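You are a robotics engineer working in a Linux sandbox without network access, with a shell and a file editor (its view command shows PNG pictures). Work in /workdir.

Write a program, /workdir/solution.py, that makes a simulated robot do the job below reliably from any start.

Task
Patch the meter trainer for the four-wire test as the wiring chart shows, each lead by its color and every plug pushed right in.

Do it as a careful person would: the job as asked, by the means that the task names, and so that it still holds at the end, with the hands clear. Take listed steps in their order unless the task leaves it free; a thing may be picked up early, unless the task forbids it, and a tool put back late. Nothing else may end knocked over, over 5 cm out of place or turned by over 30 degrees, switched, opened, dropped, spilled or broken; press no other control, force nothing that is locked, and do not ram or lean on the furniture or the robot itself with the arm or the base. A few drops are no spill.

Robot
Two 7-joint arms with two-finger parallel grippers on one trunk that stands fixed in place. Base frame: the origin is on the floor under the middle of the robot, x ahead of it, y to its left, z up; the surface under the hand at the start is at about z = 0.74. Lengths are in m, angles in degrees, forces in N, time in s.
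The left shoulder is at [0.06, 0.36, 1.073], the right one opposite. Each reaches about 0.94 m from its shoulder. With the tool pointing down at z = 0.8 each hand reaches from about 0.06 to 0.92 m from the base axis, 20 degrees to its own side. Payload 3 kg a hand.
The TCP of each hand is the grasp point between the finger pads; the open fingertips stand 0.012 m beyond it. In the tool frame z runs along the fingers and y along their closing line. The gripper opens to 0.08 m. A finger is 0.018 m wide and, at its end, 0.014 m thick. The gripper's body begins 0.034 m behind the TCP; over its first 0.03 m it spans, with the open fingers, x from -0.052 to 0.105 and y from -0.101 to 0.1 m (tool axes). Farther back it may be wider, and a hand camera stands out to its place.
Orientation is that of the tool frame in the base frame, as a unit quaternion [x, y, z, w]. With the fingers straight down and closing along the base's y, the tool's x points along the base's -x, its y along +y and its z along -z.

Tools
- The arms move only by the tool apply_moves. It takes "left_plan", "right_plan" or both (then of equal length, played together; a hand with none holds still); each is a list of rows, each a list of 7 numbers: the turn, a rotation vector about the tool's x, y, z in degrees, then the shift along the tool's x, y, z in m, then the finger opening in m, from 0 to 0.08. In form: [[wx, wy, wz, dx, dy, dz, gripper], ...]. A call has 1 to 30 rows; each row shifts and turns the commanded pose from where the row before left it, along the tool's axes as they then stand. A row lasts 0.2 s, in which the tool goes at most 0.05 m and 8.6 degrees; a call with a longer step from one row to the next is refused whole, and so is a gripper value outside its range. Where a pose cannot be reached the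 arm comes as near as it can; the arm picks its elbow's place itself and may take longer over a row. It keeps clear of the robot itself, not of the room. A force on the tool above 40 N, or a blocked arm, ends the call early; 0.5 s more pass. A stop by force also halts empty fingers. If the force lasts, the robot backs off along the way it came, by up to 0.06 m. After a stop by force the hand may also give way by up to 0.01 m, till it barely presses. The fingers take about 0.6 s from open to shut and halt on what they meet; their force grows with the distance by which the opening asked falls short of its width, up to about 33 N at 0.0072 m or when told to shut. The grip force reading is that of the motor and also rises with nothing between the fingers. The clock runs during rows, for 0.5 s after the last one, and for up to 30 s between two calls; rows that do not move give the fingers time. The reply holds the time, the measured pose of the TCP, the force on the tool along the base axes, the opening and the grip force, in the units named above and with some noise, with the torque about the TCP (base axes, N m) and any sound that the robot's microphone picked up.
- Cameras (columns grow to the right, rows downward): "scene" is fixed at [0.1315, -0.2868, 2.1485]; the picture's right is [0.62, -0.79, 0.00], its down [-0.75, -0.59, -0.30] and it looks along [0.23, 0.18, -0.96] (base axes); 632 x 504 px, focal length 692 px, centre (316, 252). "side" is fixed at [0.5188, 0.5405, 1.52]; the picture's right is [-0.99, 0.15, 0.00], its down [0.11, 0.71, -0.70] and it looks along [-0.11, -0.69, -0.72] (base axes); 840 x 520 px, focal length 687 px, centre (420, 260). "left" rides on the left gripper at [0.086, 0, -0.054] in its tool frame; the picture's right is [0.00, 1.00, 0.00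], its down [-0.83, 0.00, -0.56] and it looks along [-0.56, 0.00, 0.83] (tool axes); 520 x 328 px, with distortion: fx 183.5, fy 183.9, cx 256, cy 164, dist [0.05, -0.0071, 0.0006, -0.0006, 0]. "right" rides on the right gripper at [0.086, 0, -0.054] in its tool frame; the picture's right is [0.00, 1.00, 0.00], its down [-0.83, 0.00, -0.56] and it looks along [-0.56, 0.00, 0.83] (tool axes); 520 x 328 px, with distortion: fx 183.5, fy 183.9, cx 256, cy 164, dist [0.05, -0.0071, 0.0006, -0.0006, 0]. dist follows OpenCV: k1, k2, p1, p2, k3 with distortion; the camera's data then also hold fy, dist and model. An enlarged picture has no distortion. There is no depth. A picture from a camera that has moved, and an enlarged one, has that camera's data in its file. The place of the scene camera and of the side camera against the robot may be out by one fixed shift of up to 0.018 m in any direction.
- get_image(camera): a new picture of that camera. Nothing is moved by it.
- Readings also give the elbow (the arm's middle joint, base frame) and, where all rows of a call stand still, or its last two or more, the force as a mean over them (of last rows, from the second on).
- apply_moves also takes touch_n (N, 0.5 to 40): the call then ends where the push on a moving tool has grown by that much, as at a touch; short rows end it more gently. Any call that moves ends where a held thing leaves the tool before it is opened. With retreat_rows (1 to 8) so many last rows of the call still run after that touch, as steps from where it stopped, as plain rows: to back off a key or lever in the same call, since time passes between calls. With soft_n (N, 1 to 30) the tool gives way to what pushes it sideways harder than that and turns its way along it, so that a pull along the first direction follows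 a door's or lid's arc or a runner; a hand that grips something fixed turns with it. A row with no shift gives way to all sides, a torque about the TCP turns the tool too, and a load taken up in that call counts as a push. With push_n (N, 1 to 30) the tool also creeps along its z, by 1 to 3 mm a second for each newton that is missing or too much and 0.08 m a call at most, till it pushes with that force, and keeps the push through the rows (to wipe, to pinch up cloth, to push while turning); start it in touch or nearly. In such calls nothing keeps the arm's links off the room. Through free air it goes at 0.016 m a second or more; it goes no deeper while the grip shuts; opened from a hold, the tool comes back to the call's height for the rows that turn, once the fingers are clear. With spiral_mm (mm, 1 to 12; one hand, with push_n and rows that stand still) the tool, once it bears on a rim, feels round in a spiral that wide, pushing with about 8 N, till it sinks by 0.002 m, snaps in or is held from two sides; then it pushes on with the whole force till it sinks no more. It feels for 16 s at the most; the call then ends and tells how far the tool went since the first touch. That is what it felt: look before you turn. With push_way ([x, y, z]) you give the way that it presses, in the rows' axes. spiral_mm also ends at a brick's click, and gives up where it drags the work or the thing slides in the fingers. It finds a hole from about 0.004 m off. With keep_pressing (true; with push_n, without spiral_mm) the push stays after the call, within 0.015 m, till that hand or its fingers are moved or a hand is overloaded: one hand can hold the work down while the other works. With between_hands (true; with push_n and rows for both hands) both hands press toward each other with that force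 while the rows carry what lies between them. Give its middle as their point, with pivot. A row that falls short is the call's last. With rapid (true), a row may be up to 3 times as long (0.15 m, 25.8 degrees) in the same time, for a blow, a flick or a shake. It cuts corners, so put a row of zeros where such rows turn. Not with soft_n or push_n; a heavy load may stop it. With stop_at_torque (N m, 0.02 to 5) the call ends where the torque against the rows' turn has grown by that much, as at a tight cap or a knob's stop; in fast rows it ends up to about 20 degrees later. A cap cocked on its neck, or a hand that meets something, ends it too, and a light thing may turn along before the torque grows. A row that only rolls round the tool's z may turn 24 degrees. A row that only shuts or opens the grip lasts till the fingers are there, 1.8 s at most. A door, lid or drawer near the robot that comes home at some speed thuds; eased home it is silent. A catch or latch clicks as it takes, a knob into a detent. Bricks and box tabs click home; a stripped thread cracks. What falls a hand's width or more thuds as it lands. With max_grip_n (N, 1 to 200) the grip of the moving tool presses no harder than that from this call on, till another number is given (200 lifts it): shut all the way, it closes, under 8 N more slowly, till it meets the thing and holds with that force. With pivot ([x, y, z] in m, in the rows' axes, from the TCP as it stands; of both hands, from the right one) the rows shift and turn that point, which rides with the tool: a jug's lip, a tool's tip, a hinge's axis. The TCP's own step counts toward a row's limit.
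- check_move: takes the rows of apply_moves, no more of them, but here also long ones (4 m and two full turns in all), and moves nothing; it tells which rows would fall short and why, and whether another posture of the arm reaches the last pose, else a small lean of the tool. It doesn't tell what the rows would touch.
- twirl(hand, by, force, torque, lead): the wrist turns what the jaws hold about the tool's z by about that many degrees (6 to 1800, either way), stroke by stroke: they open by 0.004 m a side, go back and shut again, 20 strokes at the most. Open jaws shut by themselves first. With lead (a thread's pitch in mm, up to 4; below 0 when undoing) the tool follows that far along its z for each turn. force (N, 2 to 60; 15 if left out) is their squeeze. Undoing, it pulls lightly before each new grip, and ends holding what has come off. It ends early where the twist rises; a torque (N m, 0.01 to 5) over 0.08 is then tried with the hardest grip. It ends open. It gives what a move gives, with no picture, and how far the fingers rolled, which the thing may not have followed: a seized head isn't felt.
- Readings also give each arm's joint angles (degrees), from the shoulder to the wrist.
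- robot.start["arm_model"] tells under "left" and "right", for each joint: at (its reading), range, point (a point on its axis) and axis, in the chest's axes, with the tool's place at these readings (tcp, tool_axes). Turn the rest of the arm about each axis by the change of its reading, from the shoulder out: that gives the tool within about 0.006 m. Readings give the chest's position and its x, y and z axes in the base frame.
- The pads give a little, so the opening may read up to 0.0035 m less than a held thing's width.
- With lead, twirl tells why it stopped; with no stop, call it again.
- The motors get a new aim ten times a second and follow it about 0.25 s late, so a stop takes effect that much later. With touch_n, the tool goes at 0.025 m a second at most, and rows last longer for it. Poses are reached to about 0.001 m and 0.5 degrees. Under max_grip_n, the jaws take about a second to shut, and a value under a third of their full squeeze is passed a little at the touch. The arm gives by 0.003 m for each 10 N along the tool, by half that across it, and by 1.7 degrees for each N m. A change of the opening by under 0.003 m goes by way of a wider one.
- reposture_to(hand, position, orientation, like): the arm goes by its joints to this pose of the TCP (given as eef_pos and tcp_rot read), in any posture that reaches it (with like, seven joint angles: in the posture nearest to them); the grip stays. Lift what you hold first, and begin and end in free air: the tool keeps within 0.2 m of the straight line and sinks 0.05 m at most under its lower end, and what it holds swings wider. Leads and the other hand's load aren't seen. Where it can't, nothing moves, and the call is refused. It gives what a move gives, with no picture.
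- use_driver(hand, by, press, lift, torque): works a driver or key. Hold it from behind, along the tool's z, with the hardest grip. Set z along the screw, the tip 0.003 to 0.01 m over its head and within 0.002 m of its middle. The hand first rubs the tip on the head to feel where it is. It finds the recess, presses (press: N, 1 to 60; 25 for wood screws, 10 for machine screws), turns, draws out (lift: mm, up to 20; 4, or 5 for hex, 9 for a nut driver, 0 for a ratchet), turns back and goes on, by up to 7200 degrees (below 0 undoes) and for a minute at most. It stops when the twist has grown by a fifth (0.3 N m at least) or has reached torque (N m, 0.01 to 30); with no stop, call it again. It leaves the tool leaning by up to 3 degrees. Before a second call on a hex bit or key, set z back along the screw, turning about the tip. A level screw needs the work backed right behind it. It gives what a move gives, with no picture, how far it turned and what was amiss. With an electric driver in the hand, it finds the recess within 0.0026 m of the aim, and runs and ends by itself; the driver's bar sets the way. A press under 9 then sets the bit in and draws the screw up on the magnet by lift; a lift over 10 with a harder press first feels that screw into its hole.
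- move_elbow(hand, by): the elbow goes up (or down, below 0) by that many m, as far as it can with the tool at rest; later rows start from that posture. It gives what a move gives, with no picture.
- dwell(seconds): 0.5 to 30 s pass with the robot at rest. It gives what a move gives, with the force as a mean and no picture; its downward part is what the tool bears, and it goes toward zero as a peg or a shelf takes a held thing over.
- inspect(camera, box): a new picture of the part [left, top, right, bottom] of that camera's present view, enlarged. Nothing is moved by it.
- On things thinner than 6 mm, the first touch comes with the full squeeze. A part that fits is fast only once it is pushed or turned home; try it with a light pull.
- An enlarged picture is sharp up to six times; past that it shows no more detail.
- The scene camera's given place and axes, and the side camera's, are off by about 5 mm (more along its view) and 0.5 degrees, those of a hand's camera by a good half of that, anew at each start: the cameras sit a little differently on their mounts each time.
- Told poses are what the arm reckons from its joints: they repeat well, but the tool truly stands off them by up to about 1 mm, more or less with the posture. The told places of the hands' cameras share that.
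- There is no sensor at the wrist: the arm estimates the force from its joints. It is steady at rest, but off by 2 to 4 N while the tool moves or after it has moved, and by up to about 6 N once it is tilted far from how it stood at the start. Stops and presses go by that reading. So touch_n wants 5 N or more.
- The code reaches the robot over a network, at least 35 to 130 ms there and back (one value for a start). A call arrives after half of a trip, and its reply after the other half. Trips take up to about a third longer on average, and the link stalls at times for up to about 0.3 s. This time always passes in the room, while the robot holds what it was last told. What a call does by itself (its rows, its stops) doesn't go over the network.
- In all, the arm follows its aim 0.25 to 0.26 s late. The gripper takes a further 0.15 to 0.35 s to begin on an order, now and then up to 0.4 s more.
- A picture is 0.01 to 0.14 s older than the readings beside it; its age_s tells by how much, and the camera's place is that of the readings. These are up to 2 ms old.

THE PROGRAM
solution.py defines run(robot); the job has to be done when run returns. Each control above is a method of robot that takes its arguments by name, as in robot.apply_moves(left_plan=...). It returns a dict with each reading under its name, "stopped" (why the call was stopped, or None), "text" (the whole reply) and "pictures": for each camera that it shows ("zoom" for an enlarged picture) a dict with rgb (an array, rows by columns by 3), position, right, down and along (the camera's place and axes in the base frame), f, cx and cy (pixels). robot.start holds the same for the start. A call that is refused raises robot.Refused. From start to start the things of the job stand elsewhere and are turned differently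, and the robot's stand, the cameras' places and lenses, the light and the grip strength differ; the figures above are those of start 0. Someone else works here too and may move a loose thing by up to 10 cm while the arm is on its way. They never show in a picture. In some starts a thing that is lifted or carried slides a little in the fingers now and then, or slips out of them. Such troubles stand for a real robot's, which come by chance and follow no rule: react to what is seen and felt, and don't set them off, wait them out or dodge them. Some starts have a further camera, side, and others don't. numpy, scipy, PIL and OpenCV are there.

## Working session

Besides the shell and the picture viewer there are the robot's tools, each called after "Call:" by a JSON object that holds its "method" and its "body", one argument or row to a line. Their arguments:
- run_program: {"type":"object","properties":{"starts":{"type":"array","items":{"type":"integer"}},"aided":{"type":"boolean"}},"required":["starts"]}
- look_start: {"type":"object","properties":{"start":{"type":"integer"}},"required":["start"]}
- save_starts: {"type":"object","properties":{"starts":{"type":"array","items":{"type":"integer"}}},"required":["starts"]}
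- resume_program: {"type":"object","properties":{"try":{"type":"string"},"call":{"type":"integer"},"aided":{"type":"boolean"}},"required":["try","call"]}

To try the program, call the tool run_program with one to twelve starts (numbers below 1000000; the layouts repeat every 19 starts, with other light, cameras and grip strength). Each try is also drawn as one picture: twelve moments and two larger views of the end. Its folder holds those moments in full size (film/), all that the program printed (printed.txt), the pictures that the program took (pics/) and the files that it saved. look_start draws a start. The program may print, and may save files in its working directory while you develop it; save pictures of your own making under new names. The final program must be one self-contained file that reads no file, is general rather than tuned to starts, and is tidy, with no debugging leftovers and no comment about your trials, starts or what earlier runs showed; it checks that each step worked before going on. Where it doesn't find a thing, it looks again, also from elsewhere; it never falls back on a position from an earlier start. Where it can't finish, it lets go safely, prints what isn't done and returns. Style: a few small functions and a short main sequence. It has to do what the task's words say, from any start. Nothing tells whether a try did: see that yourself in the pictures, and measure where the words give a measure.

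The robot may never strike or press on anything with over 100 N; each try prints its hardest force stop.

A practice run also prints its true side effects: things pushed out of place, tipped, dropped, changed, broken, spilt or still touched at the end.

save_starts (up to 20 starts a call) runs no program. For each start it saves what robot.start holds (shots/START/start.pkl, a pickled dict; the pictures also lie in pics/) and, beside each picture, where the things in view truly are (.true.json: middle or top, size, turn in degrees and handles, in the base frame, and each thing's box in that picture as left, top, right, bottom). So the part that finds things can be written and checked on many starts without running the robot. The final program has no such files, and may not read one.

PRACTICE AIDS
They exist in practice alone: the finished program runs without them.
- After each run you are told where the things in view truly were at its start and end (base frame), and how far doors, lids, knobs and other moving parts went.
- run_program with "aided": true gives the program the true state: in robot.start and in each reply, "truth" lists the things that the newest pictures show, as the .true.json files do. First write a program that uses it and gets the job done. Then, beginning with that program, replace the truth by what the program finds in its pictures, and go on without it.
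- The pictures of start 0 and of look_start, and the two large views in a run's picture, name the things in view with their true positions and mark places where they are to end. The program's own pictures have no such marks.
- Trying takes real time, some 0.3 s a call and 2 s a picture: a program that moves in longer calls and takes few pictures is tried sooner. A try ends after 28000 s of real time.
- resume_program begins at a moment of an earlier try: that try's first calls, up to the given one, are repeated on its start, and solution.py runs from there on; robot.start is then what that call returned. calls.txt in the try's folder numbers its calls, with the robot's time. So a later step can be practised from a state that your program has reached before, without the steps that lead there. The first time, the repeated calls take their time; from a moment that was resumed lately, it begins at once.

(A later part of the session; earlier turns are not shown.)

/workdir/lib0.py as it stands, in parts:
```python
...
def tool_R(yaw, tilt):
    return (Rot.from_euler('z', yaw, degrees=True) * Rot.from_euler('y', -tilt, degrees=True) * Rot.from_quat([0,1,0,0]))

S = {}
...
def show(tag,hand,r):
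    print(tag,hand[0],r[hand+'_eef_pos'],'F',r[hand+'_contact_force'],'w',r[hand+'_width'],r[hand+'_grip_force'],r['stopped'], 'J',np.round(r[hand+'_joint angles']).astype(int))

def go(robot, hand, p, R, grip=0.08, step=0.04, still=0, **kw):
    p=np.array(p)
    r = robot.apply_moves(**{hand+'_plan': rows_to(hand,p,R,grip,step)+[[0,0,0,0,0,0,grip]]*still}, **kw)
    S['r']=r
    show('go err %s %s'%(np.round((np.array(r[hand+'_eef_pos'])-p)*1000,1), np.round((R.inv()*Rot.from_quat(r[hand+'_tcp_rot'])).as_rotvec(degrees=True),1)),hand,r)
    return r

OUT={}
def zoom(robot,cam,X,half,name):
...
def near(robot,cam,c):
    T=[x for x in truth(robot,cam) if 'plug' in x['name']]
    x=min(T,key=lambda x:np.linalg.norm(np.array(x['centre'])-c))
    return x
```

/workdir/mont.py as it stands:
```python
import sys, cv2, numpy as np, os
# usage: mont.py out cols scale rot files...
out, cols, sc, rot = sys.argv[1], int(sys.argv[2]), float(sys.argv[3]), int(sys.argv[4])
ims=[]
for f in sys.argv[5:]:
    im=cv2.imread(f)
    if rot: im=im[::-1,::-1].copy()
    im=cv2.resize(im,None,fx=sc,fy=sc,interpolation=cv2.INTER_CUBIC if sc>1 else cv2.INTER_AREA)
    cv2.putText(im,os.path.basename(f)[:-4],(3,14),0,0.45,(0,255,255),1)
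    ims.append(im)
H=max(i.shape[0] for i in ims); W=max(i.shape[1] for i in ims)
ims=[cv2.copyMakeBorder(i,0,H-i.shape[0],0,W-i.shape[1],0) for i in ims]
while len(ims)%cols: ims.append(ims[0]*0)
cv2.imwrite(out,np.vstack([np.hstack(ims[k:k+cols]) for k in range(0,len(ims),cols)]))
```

Call:
{"method": "run_program", "body": {
  "starts": [0],
  "aided": true
}}

```text
start 0: the program ran to its end; ended at 83 s after 67 calls; force stops 0; side effects: none; picture: runs/005_start0/film.png
truly, at the start (base frame, m): black patch lead middle [0.296, -0.057, 0.742]; black banana plug middle [0.411, -0.001, 0.746], turned -78.0 degrees; black banana plug middle [0.424, -0.06, 0.746], turned -78.0 degrees; red patch lead middle [0.319, -0.266, 0.744]; red banana plug middle [0.432, -0.222, 0.746], turned -86.0 degrees; red banana plug middle [0.45, -0.276, 0.746], turned -81.0 degrees; yellow patch lead middle [0.32, 0.078, 0.742]; yellow banana plug middle [0.436, 0.131, 0.746], turned -79.0 degrees; yellow banana plug middle [0.447, 0.072, 0.746], turned -79.0 degrees; blue patch lead middle [0.422, -0.488, 0.742]; blue banana plug middle [0.519, -0.405, 0.746], turned -63.0 degrees; blue banana plug middle [0.546, -0.459, 0.746], turned -63.0 degrees; green patch lead middle [0.369, -0.176, 0.744]; green banana plug middle [0.479, -0.108, 0.746], turned -70.0 degrees; green banana plug middle [0.495, -0.165, 0.746], turned -77.0 degrees; wiring chart middle [0.85, -0.182, 0.921], turned -103.0 degrees
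truly, at the end (base frame, m): black patch lead middle [0.296, -0.056, 0.743]; black banana plug middle [0.411, -0.001, 0.746], turned -78.0 degrees; black banana plug middle [0.424, -0.059, 0.748], turned -79.0 degrees; red patch lead middle [0.319, -0.267, 0.743]; red banana plug middle [0.433, -0.222, 0.746], turned -86.0 degrees; red banana plug middle [0.449, -0.276, 0.746], turned -81.0 degrees; yellow patch lead middle [0.32, 0.078, 0.742]; yellow banana plug middle [0.436, 0.131, 0.746], turned -79.0 degrees; yellow banana plug middle [0.447, 0.072, 0.746], turned -79.0 degrees; blue patch lead middle [0.422, -0.487, 0.742]; blue banana plug middle [0.518, -0.405, 0.746], turned -63.0 degrees; blue banana plug middle [0.546, -0.459, 0.746], turned -63.0 degrees; green patch lead middle [0.37, -0.179, 0.743]; green banana plug middle [0.478, -0.108, 0.746], turned -70.0 degrees; green banana plug middle [0.495, -0.166, 0.746], turned -74.0 degrees; wiring chart middle [0.85, -0.182, 0.921], turned -103.0 degrees
8  142 -126   49  118]
go err [-0.2 -0.2  0. ] [-0.3 -0.3  0.1] r [0.4179, -0.0614, 0.7554] F [0.4, 0.1, -1.0] w 0.0115 20.4 None J [ -27   51   58  142 -126   48  119]
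{'name': 'black banana plug', 'centre': [0.424, -0.06, 0.746], 'size': [0.012, 0.012, 0.054], 'yaw': -78.0, 'tilt': 91, 'foot_top_z': [0.74, 0.753]}
go err [ 0.1 -0.3 -0.6] [-0.   0.1 -0.1] r [0.4182, -0.0615, 0.7948] F [0.2, 1.1, -2.3] w 0.0115 19.8 None J [ -36   53   68  145 -121   53  112]
{'name': 'black banana plug', 'centre': [0.424, -0.06, 0.786], 'size': [0.012, 0.012, 0.054], 'yaw': -78.0, 'tilt': 91, 'foot_top_z': [0.779, 0.792]}
go err [-0.1  0.7  0.5] [0.2 0.1 0.2] r [0.418, -0.0605, 0.7569] F [0.8, -0.9, -2.4] w 0.0115 20.3 None J [ -34   60   63  143 -128   57  112]
go err [ 0.6 -0.5 -0.6] [-0.1  0.1 -0.2] r [0.4187, -0.0617, 0.7558] F [0.4, -0.1, -1.2] w 0.0294 0.1 None J [ -35   62   64  143 -128   58  111]
go err [-0.5  0.2 -0.2] [0.  0.2 0.1] r [0.4176, -0.061, 0.8552] F [0.2, -0.2, -2.2] w 0.0294 0.0 None J [ -46   54   81  149 -112   57  104]
--- 5 25 0.001 200
go err [0.1 0.9 0.9] [ 0.  -0.4 -0. ] r [0.5138, -0.4068, 0.8566] F [1.0, -1.1, -1.6] w 0.0294 0.1 None J [-96  46  69 147 -89  19  21]
go err [-0.9 -0.7 -0.2] [ 0.   0.1 -0.1] r [0.5128, -0.4084, 0.7655] F [1.2, -1.0, -1.4] w 0.0294 0.0 None J [ -85   58   55  139 -112   21   34]
go err [0.2 0.2 0.1] [ 0.   0.1 -0.1] r [0.5139, -0.4075, 0.7558] F [1.0, -0.2, -0.6] w 0.0294 0.0 None J [ -84   59   54  138 -114   21   35]
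go err [ 0.7 -0.6  0.3] [0.3 0.1 0.4] r [0.5144, -0.4083, 0.756] F [1.0, -0.9, -0.8] w 0.0111 33.1 None J [ -84   59   54  138 -114   22   36]
{'name': 'blue banana plug', 'centre': [0.519, -0.406, 0.746], 'size': [0.012, 0.012, 0.054], 'yaw': -64.0, 'tilt': 90, 'foot_top_z': [0.74, 0.752]}
go err [-0.4 -0.1 -0.6] [ 0.   0.1 -0.1] r [0.5133, -0.4078, 0.7951] F [-0.1, -0.8, -0.5] w 0.0111 33.1 None J [ -87   52   58  142 -105   19   32]
{'name': 'blue banana plug', 'centre': [0.518, -0.405, 0.785], 'size': [0.012, 0.012, 0.054], 'yaw': -63.0, 'tilt': 90, 'foot_top_z': [0.779, 0.791]}
go err [-0.4  0.5  0.5] [ 0.   0.1 -0.1] r [0.5133, -0.4072, 0.7572] F [0.7, -0.7, -1.0] w 0.0111 32.8 None J [ -84   59   54  138 -114   21   35]
go err [-0.1 -0.7 -0.1] [-0.4 -0.3  0.2] r [0.5136, -0.4084, 0.7566] F [1.5, 0.4, -0.9] w 0.03 0.1 None J [ -84   59   54  138 -113   20   35]
go err [0.4 0.9 0.2] [0.  0.2 0. ] r [0.5141, -0.4068, 0.8559] F [0.7, -0.4, -1.5] w 0.03 0.1 None J [-94  44  68 147 -88  18  21]
```

```bash
cd /workdir/runs/005_start0; grep -v "w 0.03 \|w 0.029" printed.txt | sed 's/go err.*\] r //; s/J \[.*//; s/.size.*0.054\], //' ; python3 /workdir/mont.py /workdir/tmp/a.png 3 1 1 my_lift*.png
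```

```text
go err [ 0.1 -0.1  0.2] [0.2 0.  0. ] l [0.4201, 0.2499, 0.9502] F [0.4, 2.1, 0.5] w 0.08 0.1 None 
--- 0 30 0.0015 10
[0.4738, -0.1094, 0.7566] F [0.2, -0.1, -1.4] w 0.0115 12.1 None 
{'name': 'green banana plug', 'centre': [0.479, -0.107, 0.746], 'yaw': -69.0, 'tilt': 90, 'foot_top_z': [0.74, 0.752]}
[0.4735, -0.1102, 0.7961] F [0.1, -1.3, -0.3] w 0.0115 12.3 None 
{'name': 'green banana plug', 'centre': [0.479, -0.108, 0.786], 'yaw': -70.0, 'tilt': 90, 'foot_top_z': [0.78, 0.792]}
[0.4726, -0.1093, 0.7568] F [0.3, 0.5, -1.7] w 0.0115 12.3 None 
--- 1 30 0.0015 200
[0.4897, -0.1667, 0.7566] F [0.6, -0.2, -0.8] w 0.0113 33.5 None 
{'name': 'green banana plug', 'centre': [0.495, -0.165, 0.746], 'yaw': -77.0, 'tilt': 91, 'foot_top_z': [0.74, 0.753]}
[0.4884, -0.1664, 0.7958] F [0.9, -1.1, -2.4] w 0.0113 33.2 None 
{'name': 'green banana plug', 'centre': [0.494, -0.165, 0.786], 'yaw': -77.0, 'tilt': 91, 'foot_top_z': [0.779, 0.792]}
[0.4895, -0.1661, 0.7579] F [1.3, -0.2, -0.3] w 0.0113 32.9 None 
[0.4895, -0.1662, 0.7577] F [0.6, -1.3, -0.5] w 0.0302 0.0 None 
[0.4886, -0.1669, 0.8557] F [1.5, 0.2, -2.0] w 0.0302 0.0 None 
--- 2 20 0.001 200
[0.4256, -0.222, 0.8557] F [0.4, 1.4, -0.2] w 0.0302 0.2 None 
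[0.4258, -0.2224, 0.7652] F [-0.1, 1.4, -0.6] w 0.0302 0.0 None 
[0.4259, -0.2228, 0.7554] F [-1.0, -1.2, -0.7] w 0.0302 0.1 None 
[0.4259, -0.2227, 0.7555] F [-1.6, -0.7, -0.6] w 0.0111 32.8 None 
{'name': 'red banana plug', 'centre': [0.433, -0.222, 0.746], 'yaw': -87.0, 'tilt': 91, 'foot_top_z': [0.74, 0.753]}
[0.4262, -0.2217, 0.795] F [-0.1, 0.3, -1.1] w 0.0111 32.9 None 
{'name': 'red banana plug', 'centre': [0.433, -0.221, 0.786], 'yaw': -86.0, 'tilt': 91, 'foot_top_z': [0.779, 0.792]}
[0.4259, -0.2221, 0.7565] F [0.8, 0.6, -1.6] w 0.0111 32.9 None 
--- 3 0 0.001 200
[0.4445, -0.2773, 0.7535] F [-0.3, 0.4, -0.9] w 0.0111 33.0 None 
{'name': 'red banana plug', 'centre': [0.45, -0.276, 0.746], 'yaw': -82.0, 'tilt': 91, 'foot_top_z': [0.74, 0.753]}
[0.4437, -0.2769, 0.7928] F [0.3, -1.3, -1.8] w 0.0111 32.8 None 
{'name': 'red banana plug', 'centre': [0.449, -0.276, 0.785], 'yaw': -81.0, 'tilt': 91, 'foot_top_z': [0.779, 0.792]}
[0.444, -0.2771, 0.7537] F [-0.2, -1.3, -1.7] w 0.0111 33.1 None 
--- 4 30 0.0005 20
[0.4179, -0.0614, 0.7554] F [0.4, 0.1, -1.0] w 0.0115 20.4 None 
{'name': 'black banana plug', 'centre': [0.424, -0.06, 0.746], 'yaw': -78.0, 'tilt': 91, 'foot_top_z': [0.74, 0.753]}
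[0.4182, -0.0615, 0.7948] F [0.2, 1.1, -2.3] w 0.0115 19.8 None 
{'name': 'black banana plug', 'centre': [0.424, -0.06, 0.786], 'yaw': -78.0, 'tilt': 91, 'foot_top_z': [0.779, 0.792]}
[0.418, -0.0605, 0.7569] F [0.8, -0.9, -2.4] w 0.0115 20.3 None 
--- 5 25 0.001 200
[0.5144, -0.4083, 0.756] F [1.0, -0.9, -0.8] w 0.0111 33.1 None 
{'name': 'blue banana plug', 'centre': [0.519, -0.406, 0.746], 'yaw': -64.0, 'tilt': 90, 'foot_top_z': [0.74, 0.752]}
[0.5133, -0.4078, 0.7951] F [-0.1, -0.8, -0.5] w 0.0111 33.1 None 
{'name': 'blue banana plug', 'centre': [0.518, -0.405, 0.785], 'yaw': -63.0, 'tilt': 90, 'foot_top_z': [0.779, 0.791]}
[0.5133, -0.4072, 0.7572] F [0.7, -0.7, -1.0] w 0.0111 32.8 None 
```

View /workdir/tmp/a.png

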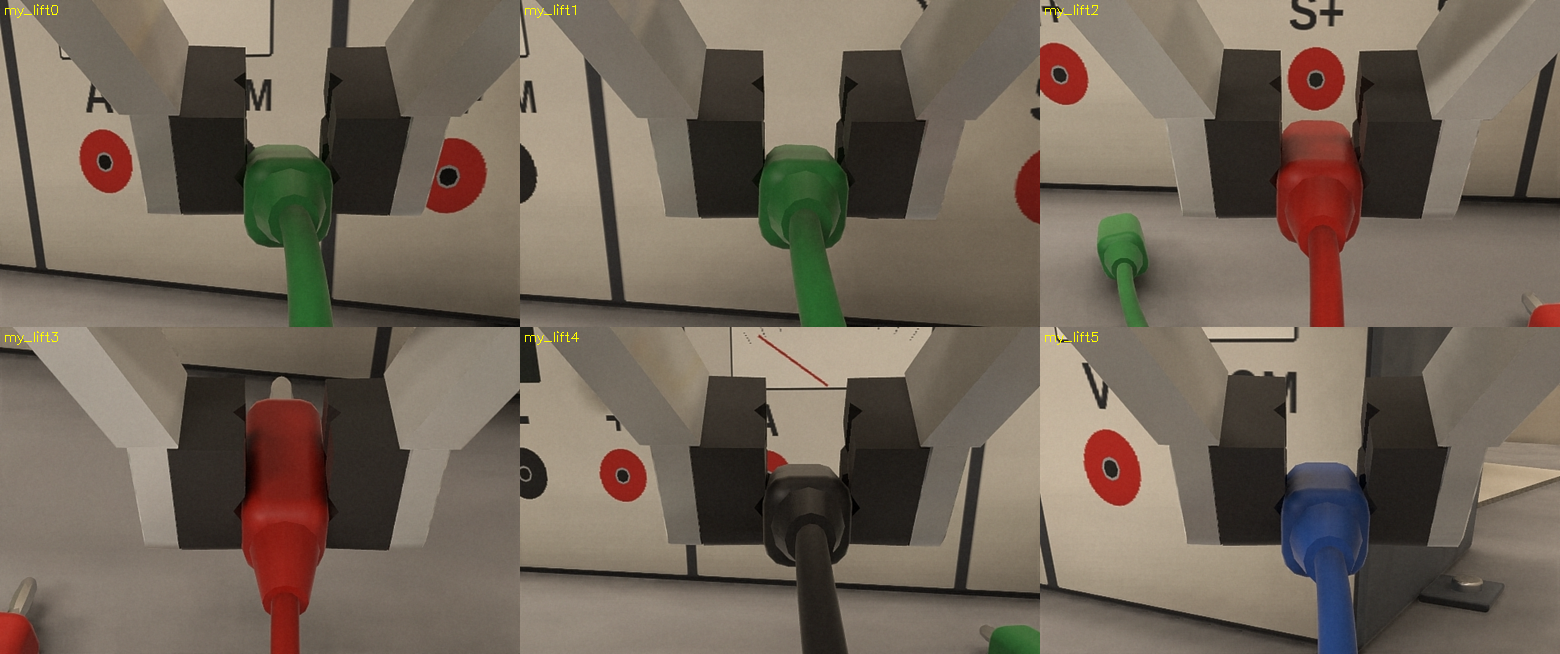

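```bash
cd /workdir; cat lib0.py > solution.py; cat >> solution.py <<'EOF'
def run(robot):
    S['r']=robot.start
    go(robot,'left',[0.42,0.25,0.95],tool_R(0,0))
    c=np.array([0.495,-0.165,0.746]); yaw=13; a=np.radians(yaw); d=np.array([np.cos(a),np.sin(a),0])
    g=c-0.006*d; g[2]=0.756
    R=tool_R(yaw,30)
    go(robot,'right',g+[0,0,0.1],R,0.03)
    go(robot,'right',g+[0,0,0.01],R,0.03)
    go(robot,'right',g,R,0.03,still=2)
    go(robot,'right',g,R,0.0,still=6)
    go(robot,'right',g+[0,0,0.04],R,0.0,step=0.02,still=2)
    x=np.array([0.5631,0.116-0.3815,0.779])
    R=tool_R(0,30)
    pre=x+[-0.019-0.014-0.008,0,0.010]
    go(robot,'right',pre+[-0.01,0,0.0],R,0.0,step=0.02,still=2)
    for k,(dy,dz) in enumerate([(0,0.007),(0,0),(0.0015,0),(-0.0015,0),(0,0.0015),(0,-0.0015),(0.003,0),(-0.003,0),(0,0.003),(0,-0.003)]):
        print('---',dy,dz)
        go(robot,'right',pre+[0,dy,dz],R,0.0,still=2)
        r=go(robot,'right',pre+[0.028,dy,dz],R,0.0,step=0.003,touch_n=10)
        t=near(robot,'right',x); print(t['centre'],t['yaw'],t['tilt'])
        if k<2: zoom(robot,'right',pre+[0.02,0,0],0.05,'ins%d'%k)
        p=np.array(r['right_eef_pos'])
        go(robot,'right',[pre[0],p[1],p[2]],R,0.0,step=0.005)
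        t=near(robot,'right',x); print('in hand',np.round(1000*(np.array(t['centre'])-S['r']['right_eef_pos']),1),t['yaw'],t['tilt'])
EOF
```

```text
(no output)
```

Call:
{"method": "run_program", "body": {
  "starts": [0],
  "aided": true
}}

```text
start 0: the program ran to its end; ended at 61 s after 59 calls; force stops 0; side effects: mt green patch b is still touched; picture: runs/006_start0/film.png
truly, at the start (base frame, m): black patch lead middle [0.296, -0.057, 0.742]; black banana plug middle [0.411, -0.001, 0.746], turned -78.0 degrees; black banana plug middle [0.424, -0.06, 0.746], turned -78.0 degrees; red patch lead middle [0.319, -0.266, 0.744]; red banana plug middle [0.432, -0.222, 0.746], turned -86.0 degrees; red banana plug middle [0.45, -0.276, 0.746], turned -81.0 degrees; yellow patch lead middle [0.32, 0.078, 0.742]; yellow banana plug middle [0.436, 0.131, 0.746], turned -79.0 degrees; yellow banana plug middle [0.447, 0.072, 0.746], turned -79.0 degrees; blue patch lead middle [0.422, -0.488, 0.742]; blue banana plug middle [0.519, -0.405, 0.746], turned -63.0 degrees; blue banana plug middle [0.546, -0.459, 0.746], turned -63.0 degrees; green patch lead middle [0.369, -0.176, 0.744]; green banana plug middle [0.479, -0.108, 0.746], turned -70.0 degrees; green banana plug middle [0.495, -0.165, 0.746], turned -77.0 degrees; wiring chart middle [0.85, -0.182, 0.921], turned -103.0 degrees
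truly, at the end (base frame, m): black patch lead middle [0.296, -0.057, 0.742]; black banana plug middle [0.411, -0.001, 0.746], turned -78.0 degrees; black banana plug middle [0.424, -0.06, 0.746], turned -78.0 degrees; red patch lead middle [0.32, -0.267, 0.743]; red banana plug middle [0.435, -0.223, 0.746], turned -85.0 degrees; red banana plug middle [0.45, -0.276, 0.746], turned -81.0 degrees; yellow patch lead middle [0.32, 0.078, 0.742]; yellow banana plug middle [0.436, 0.131, 0.746], turned -79.0 degrees; yellow banana plug middle [0.447, 0.072, 0.746], turned -79.0 degrees; blue patch lead middle [0.422, -0.488, 0.742]; blue banana plug middle [0.519, -0.405, 0.746], turned -63.0 degrees; blue banana plug middle [0.546, -0.459, 0.746], turned -63.0 degrees; green patch lead middle [0.389, -0.219, 0.749]; green banana plug middle [0.479, -0.108, 0.746], turned -66.0 degrees; green banana plug middle [0.528, -0.266, 0.776], turned -90.0 degrees; wiring chart middle [0.85, -0.182, 0.921], turned -103.0 degrees
 ] r [0.533, -0.262, 0.789] F [-1.7, -0.1, -1.7] w 0.0113 33.1 stopped in row 7 (right hand): the force on the tool changed by as much as was asked; the commanded pose now lies on the row's line, as far along as the tool got J [ -58   46   59  140 -125   35  103]
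[0.538, -0.262, 0.779] -90.0 90
go err [ 0.8 -0.4 -0.6] [-0.2 -0.1  0.1] r [0.5229, -0.2624, 0.7884] F [0.8, -0.1, -2.1] w 0.0113 32.7 None J [ -59   46   59  142 -127   35  105]
in hand [ 5.1  0.4 -9.4] -90.0 90
--- -0.003 0
go err [-0.2  0.  -0.5] [-0.2 -0.1  0.1] r [0.5219, -0.2685, 0.7885] F [0.3, 0.9, -1.4] w 0.0113 33.0 None J [ -60   45   59  142 -127   35  104]
go err [-17.1   0.1   0.1] [ 0.1 -0.1 -0. ] r [0.533, -0.2684, 0.7891] F [-1.6, -0.6, -1.3] w 0.0113 32.9 stopped in row 7 (right hand): the force on the tool changed by as much as was asked; the commanded pose now lies on the row's line, as far along as the tool got J [ -59   46   59  140 -126   35  103]
[0.538, -0.268, 0.78] -90.0 90
go err [ 0.3 -0.4  0.2] [ 0.1 -0.1 -0. ] r [0.5224, -0.2688, 0.7893] F [0.1, 0.2, -1.5] w 0.0113 32.9 None J [ -60   45   59  142 -127   35  104]
in hand [ 4.6 -0.2 -9.3] -90.0 90
--- 0 0.003
go err [ 0.  -0.1  0. ] [ 0.1 -0.1 -0. ] r [0.5221, -0.2656, 0.792] F [0.0, -1.2, -2.4] w 0.0113 32.4 None J [ -60   45   60  142 -126   35  104]
go err [-17.1   0.7  -0.3] [0.  0.1 0.1] r [0.533, -0.2648, 0.7917] F [-1.6, -0.8, -2.2] w 0.0113 32.8 stopped in row 7 (right hand): the force on the tool changed by as much as was asked; the commanded pose now lies on the row's line, as far along as the tool got J [ -59   45   59  140 -125   35  103]
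[0.538, -0.265, 0.782] -90.0 90
go err [ 0.5 -0.2  0. ] [0.1 0.1 0.1] r [0.5226, -0.265, 0.7917] F [0.0, -1.0, -1.7] w 0.0113 32.9 None J [ -60   44   60  142 -126   35  104]
in hand [ 5.4  0.  -9.7] -90.0 90
--- 0 -0.003
go err [-0.3  0.1  0.5] [0.  0.1 0.1] r [0.5218, -0.2654, 0.7865] F [-0.6, -0.1, -1.2] w 0.0113 33.2 None J [ -59   45   59  142 -127   35  105]
go err [-17.2   0.4  -0.5] [0.1 0.3 0.2] r [0.5329, -0.2651, 0.7855] F [-0.9, -0.6, -2.8] w 0.0113 32.7 stopped in row 7 (right hand): the force on the tool changed by as much as was asked; the commanded pose now lies on the row's line, as far along as the tool got J [ -58   46   58  140 -126   35  103]
[0.538, -0.265, 0.776] -90.0 90
go err [ 0.8 -1.   0.4] [-0.1 -0.3 -0.2] r [0.5229, -0.2661, 0.7859] F [0.2, 0.0, -1.1] w 0.0113 33.0 None J [ -59   46   59  142 -128   35  105]
in hand [ 5.1  0.1 -9.9] -90.0 90
```

```bash
cd /workdir; sed 's/go err.*\] r //; s/J \[.*//; s/stopped in row \([0-9]*\).*/STOP\1/' runs/006_start0/printed.txt | tail -n +7; cd runs/006_start0;  python3 /workdir/mont.py /workdir/tmp/a.png 2 1 1 my_ins*.png
```

```text
[0.5121, -0.2653, 0.7893] F [-0.5, -0.8, -1.8] w 0.0113 33.3 None 
--- 0 0.007
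[0.5215, -0.2655, 0.7965] F [-0.3, -0.6, -1.8] w 0.0113 32.9 None 
[0.5329, -0.2659, 0.7954] F [-0.1, 0.4, -1.0] w 0.0113 33.8 STOP7
[0.538, -0.266, 0.786] -90.0 90
[0.523, -0.266, 0.7954] F [0.5, 0.0, -1.6] w 0.0113 33.3 None 
in hand [ 5.   0.  -9.4] -90.0 90
--- 0 0
[0.522, -0.2655, 0.7891] F [-0.4, 0.0, -1.8] w 0.0113 33.5 None 
[0.5329, -0.265, 0.7891] F [-0.4, 0.0, -1.7] w 0.0113 33.0 STOP7
[0.538, -0.265, 0.78] -90.0 90
[0.5228, -0.2653, 0.789] F [0.8, -0.7, -2.1] w 0.0113 32.9 None 
in hand [ 5.2  0.3 -9. ] -89.0 90
--- 0.0015 0
[0.5219, -0.2643, 0.7891] F [1.5, -1.3, -1.1] w 0.0113 33.1 None 
[0.5331, -0.2635, 0.7893] F [-1.0, -0.5, -1.6] w 0.0113 32.9 STOP7
[0.538, -0.263, 0.78] -90.0 90
[0.5224, -0.2639, 0.7891] F [0.7, -0.5, -1.2] w 0.0113 33.1 None 
in hand [ 4.6 -0.1 -9.1] -90.0 90
--- -0.0015 0
[0.5219, -0.2668, 0.7892] F [0.6, 0.9, -2.2] w 0.0113 32.9 None 
[0.5331, -0.2671, 0.789] F [-1.4, 0.9, -2.0] w 0.0113 33.0 STOP7
[0.538, -0.267, 0.779] -90.0 90
[0.5224, -0.2674, 0.789] F [-0.3, 0.1, -1.1] w 0.0113 33.2 None 
in hand [ 5.6  0.4 -9. ] -90.0 90
--- 0 0.0015
[0.5226, -0.2655, 0.79] F [-1.0, -0.5, -0.9] w 0.0113 33.4 None 
[0.5328, -0.2646, 0.7906] F [-0.8, 0.4, -3.0] w 0.0113 33.5 STOP7
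[0.538, -0.265, 0.781] -90.0 90
[0.5227, -0.2654, 0.7904] F [0.4, 0.1, -1.4] w 0.0113 33.3 None 
in hand [ 5.3  0.4 -9.4] -90.0 90
--- 0 -0.0015
[0.5218, -0.2659, 0.7881] F [1.0, -0.1, -1.6] w 0.0113 32.9 None 
[0.5328, -0.2655, 0.7866] F [-0.8, -0.7, -1.4] w 0.0113 32.8 STOP7
[0.538, -0.265, 0.777] -90.0 90
[0.5227, -0.2654, 0.7875] F [-1.0, 0.7, -0.8] w 0.0113 32.9 None 
in hand [ 5.3  0.4 -9.5] -90.0 90
--- 0.003 0
[0.5224, -0.2625, 0.7889] F [0.5, 0.5, -1.8] w 0.0113 33.1 None 
[0.533, -0.262, 0.789] F [-1.7, -0.1, -1.7] w 0.0113 33.1 STOP7
[0.538, -0.262, 0.779] -90.0 90
[0.5229, -0.2624, 0.7884] F [0.8, -0.1, -2.1] w 0.0113 32.7 None 
in hand [ 5.1  0.4 -9.4] -90.0 90
--- -0.003 0
[0.5219, -0.2685, 0.7885] F [0.3, 0.9, -1.4] w 0.0113 33.0 None 
[0.533, -0.2684, 0.7891] F [-1.6, -0.6, -1.3] w 0.0113 32.9 STOP7
[0.538, -0.268, 0.78] -90.0 90
[0.5224, -0.2688, 0.7893] F [0.1, 0.2, -1.5] w 0.0113 32.9 None 
in hand [ 4.6 -0.2 -9.3] -90.0 90
--- 0 0.003
[0.5221, -0.2656, 0.792] F [0.0, -1.2, -2.4] w 0.0113 32.4 None 
[0.533, -0.2648, 0.7917] F [-1.6, -0.8, -2.2] w 0.0113 32.8 STOP7
[0.538, -0.265, 0.782] -90.0 90
[0.5226, -0.265, 0.7917] F [0.0, -1.0, -1.7] w 0.0113 32.9 None 
in hand [ 5.4  0.  -9.7] -90.0 90
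--- 0 -0.003
[0.5218, -0.2654, 0.7865] F [-0.6, -0.1, -1.2] w 0.0113 33.2 None 
[0.5329, -0.2651, 0.7855] F [-0.9, -0.6, -2.8] w 0.0113 32.7 STOP7
[0.538, -0.265, 0.776] -90.0 90
[0.5229, -0.2661, 0.7859] F [0.2, 0.0, -1.1] w 0.0113 33.0 None 
in hand [ 5.1  0.1 -9.9] -90.0 90
```

View /workdir/tmp/a.png

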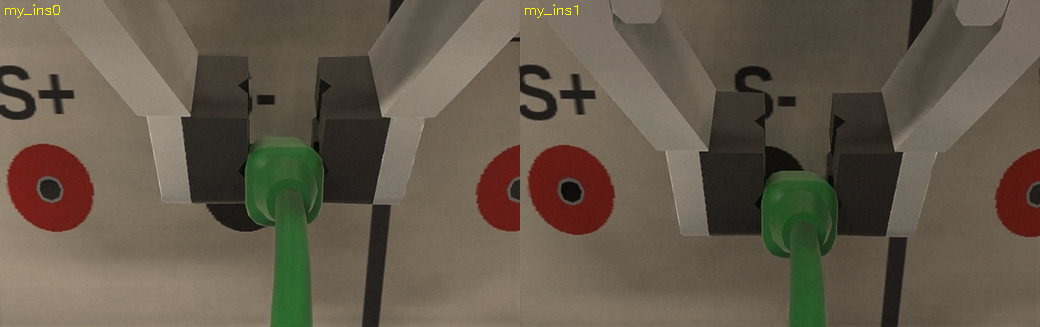

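```bash
cd /workdir; cat lib0.py > solution.py; cat >> solution.py <<'EOF'
def run(robot):
    S['r']=robot.start
    home={'left':[0.40,0.20,0.97],'right':[0.40,-0.25,0.97]}
    R=tool_R(0,25)
    for h in home: go(robot,h,home[h],R,0.08,still=1)
    for h in home:
        OUT[h]=dict(r={k:v for k,v in S['r'].items()},full=dict(robot.get_image(camera=h)),zoom=dict(robot.inspect(camera=h,box=[120,150,392,321])))
    for h in home:
        go(robot,h,np.array(home[h])-[0,0,0.05],tool_R(0,-10),0.04,still=3)
        OUT[h+'2']=dict(r={k:v for k,v in S['r'].items()},zoom=dict(robot.inspect(camera=h,box=[176,190,336,291])))
    pickle.dump(OUT,open('survey.pkl','wb'))
EOF
sed -i 's/^    print(tag,hand/    if not S.get("quiet"): print(tag,hand/; s/^S = {}/S = {"quiet":1}/' solution.py
```

```text
(no output)
```

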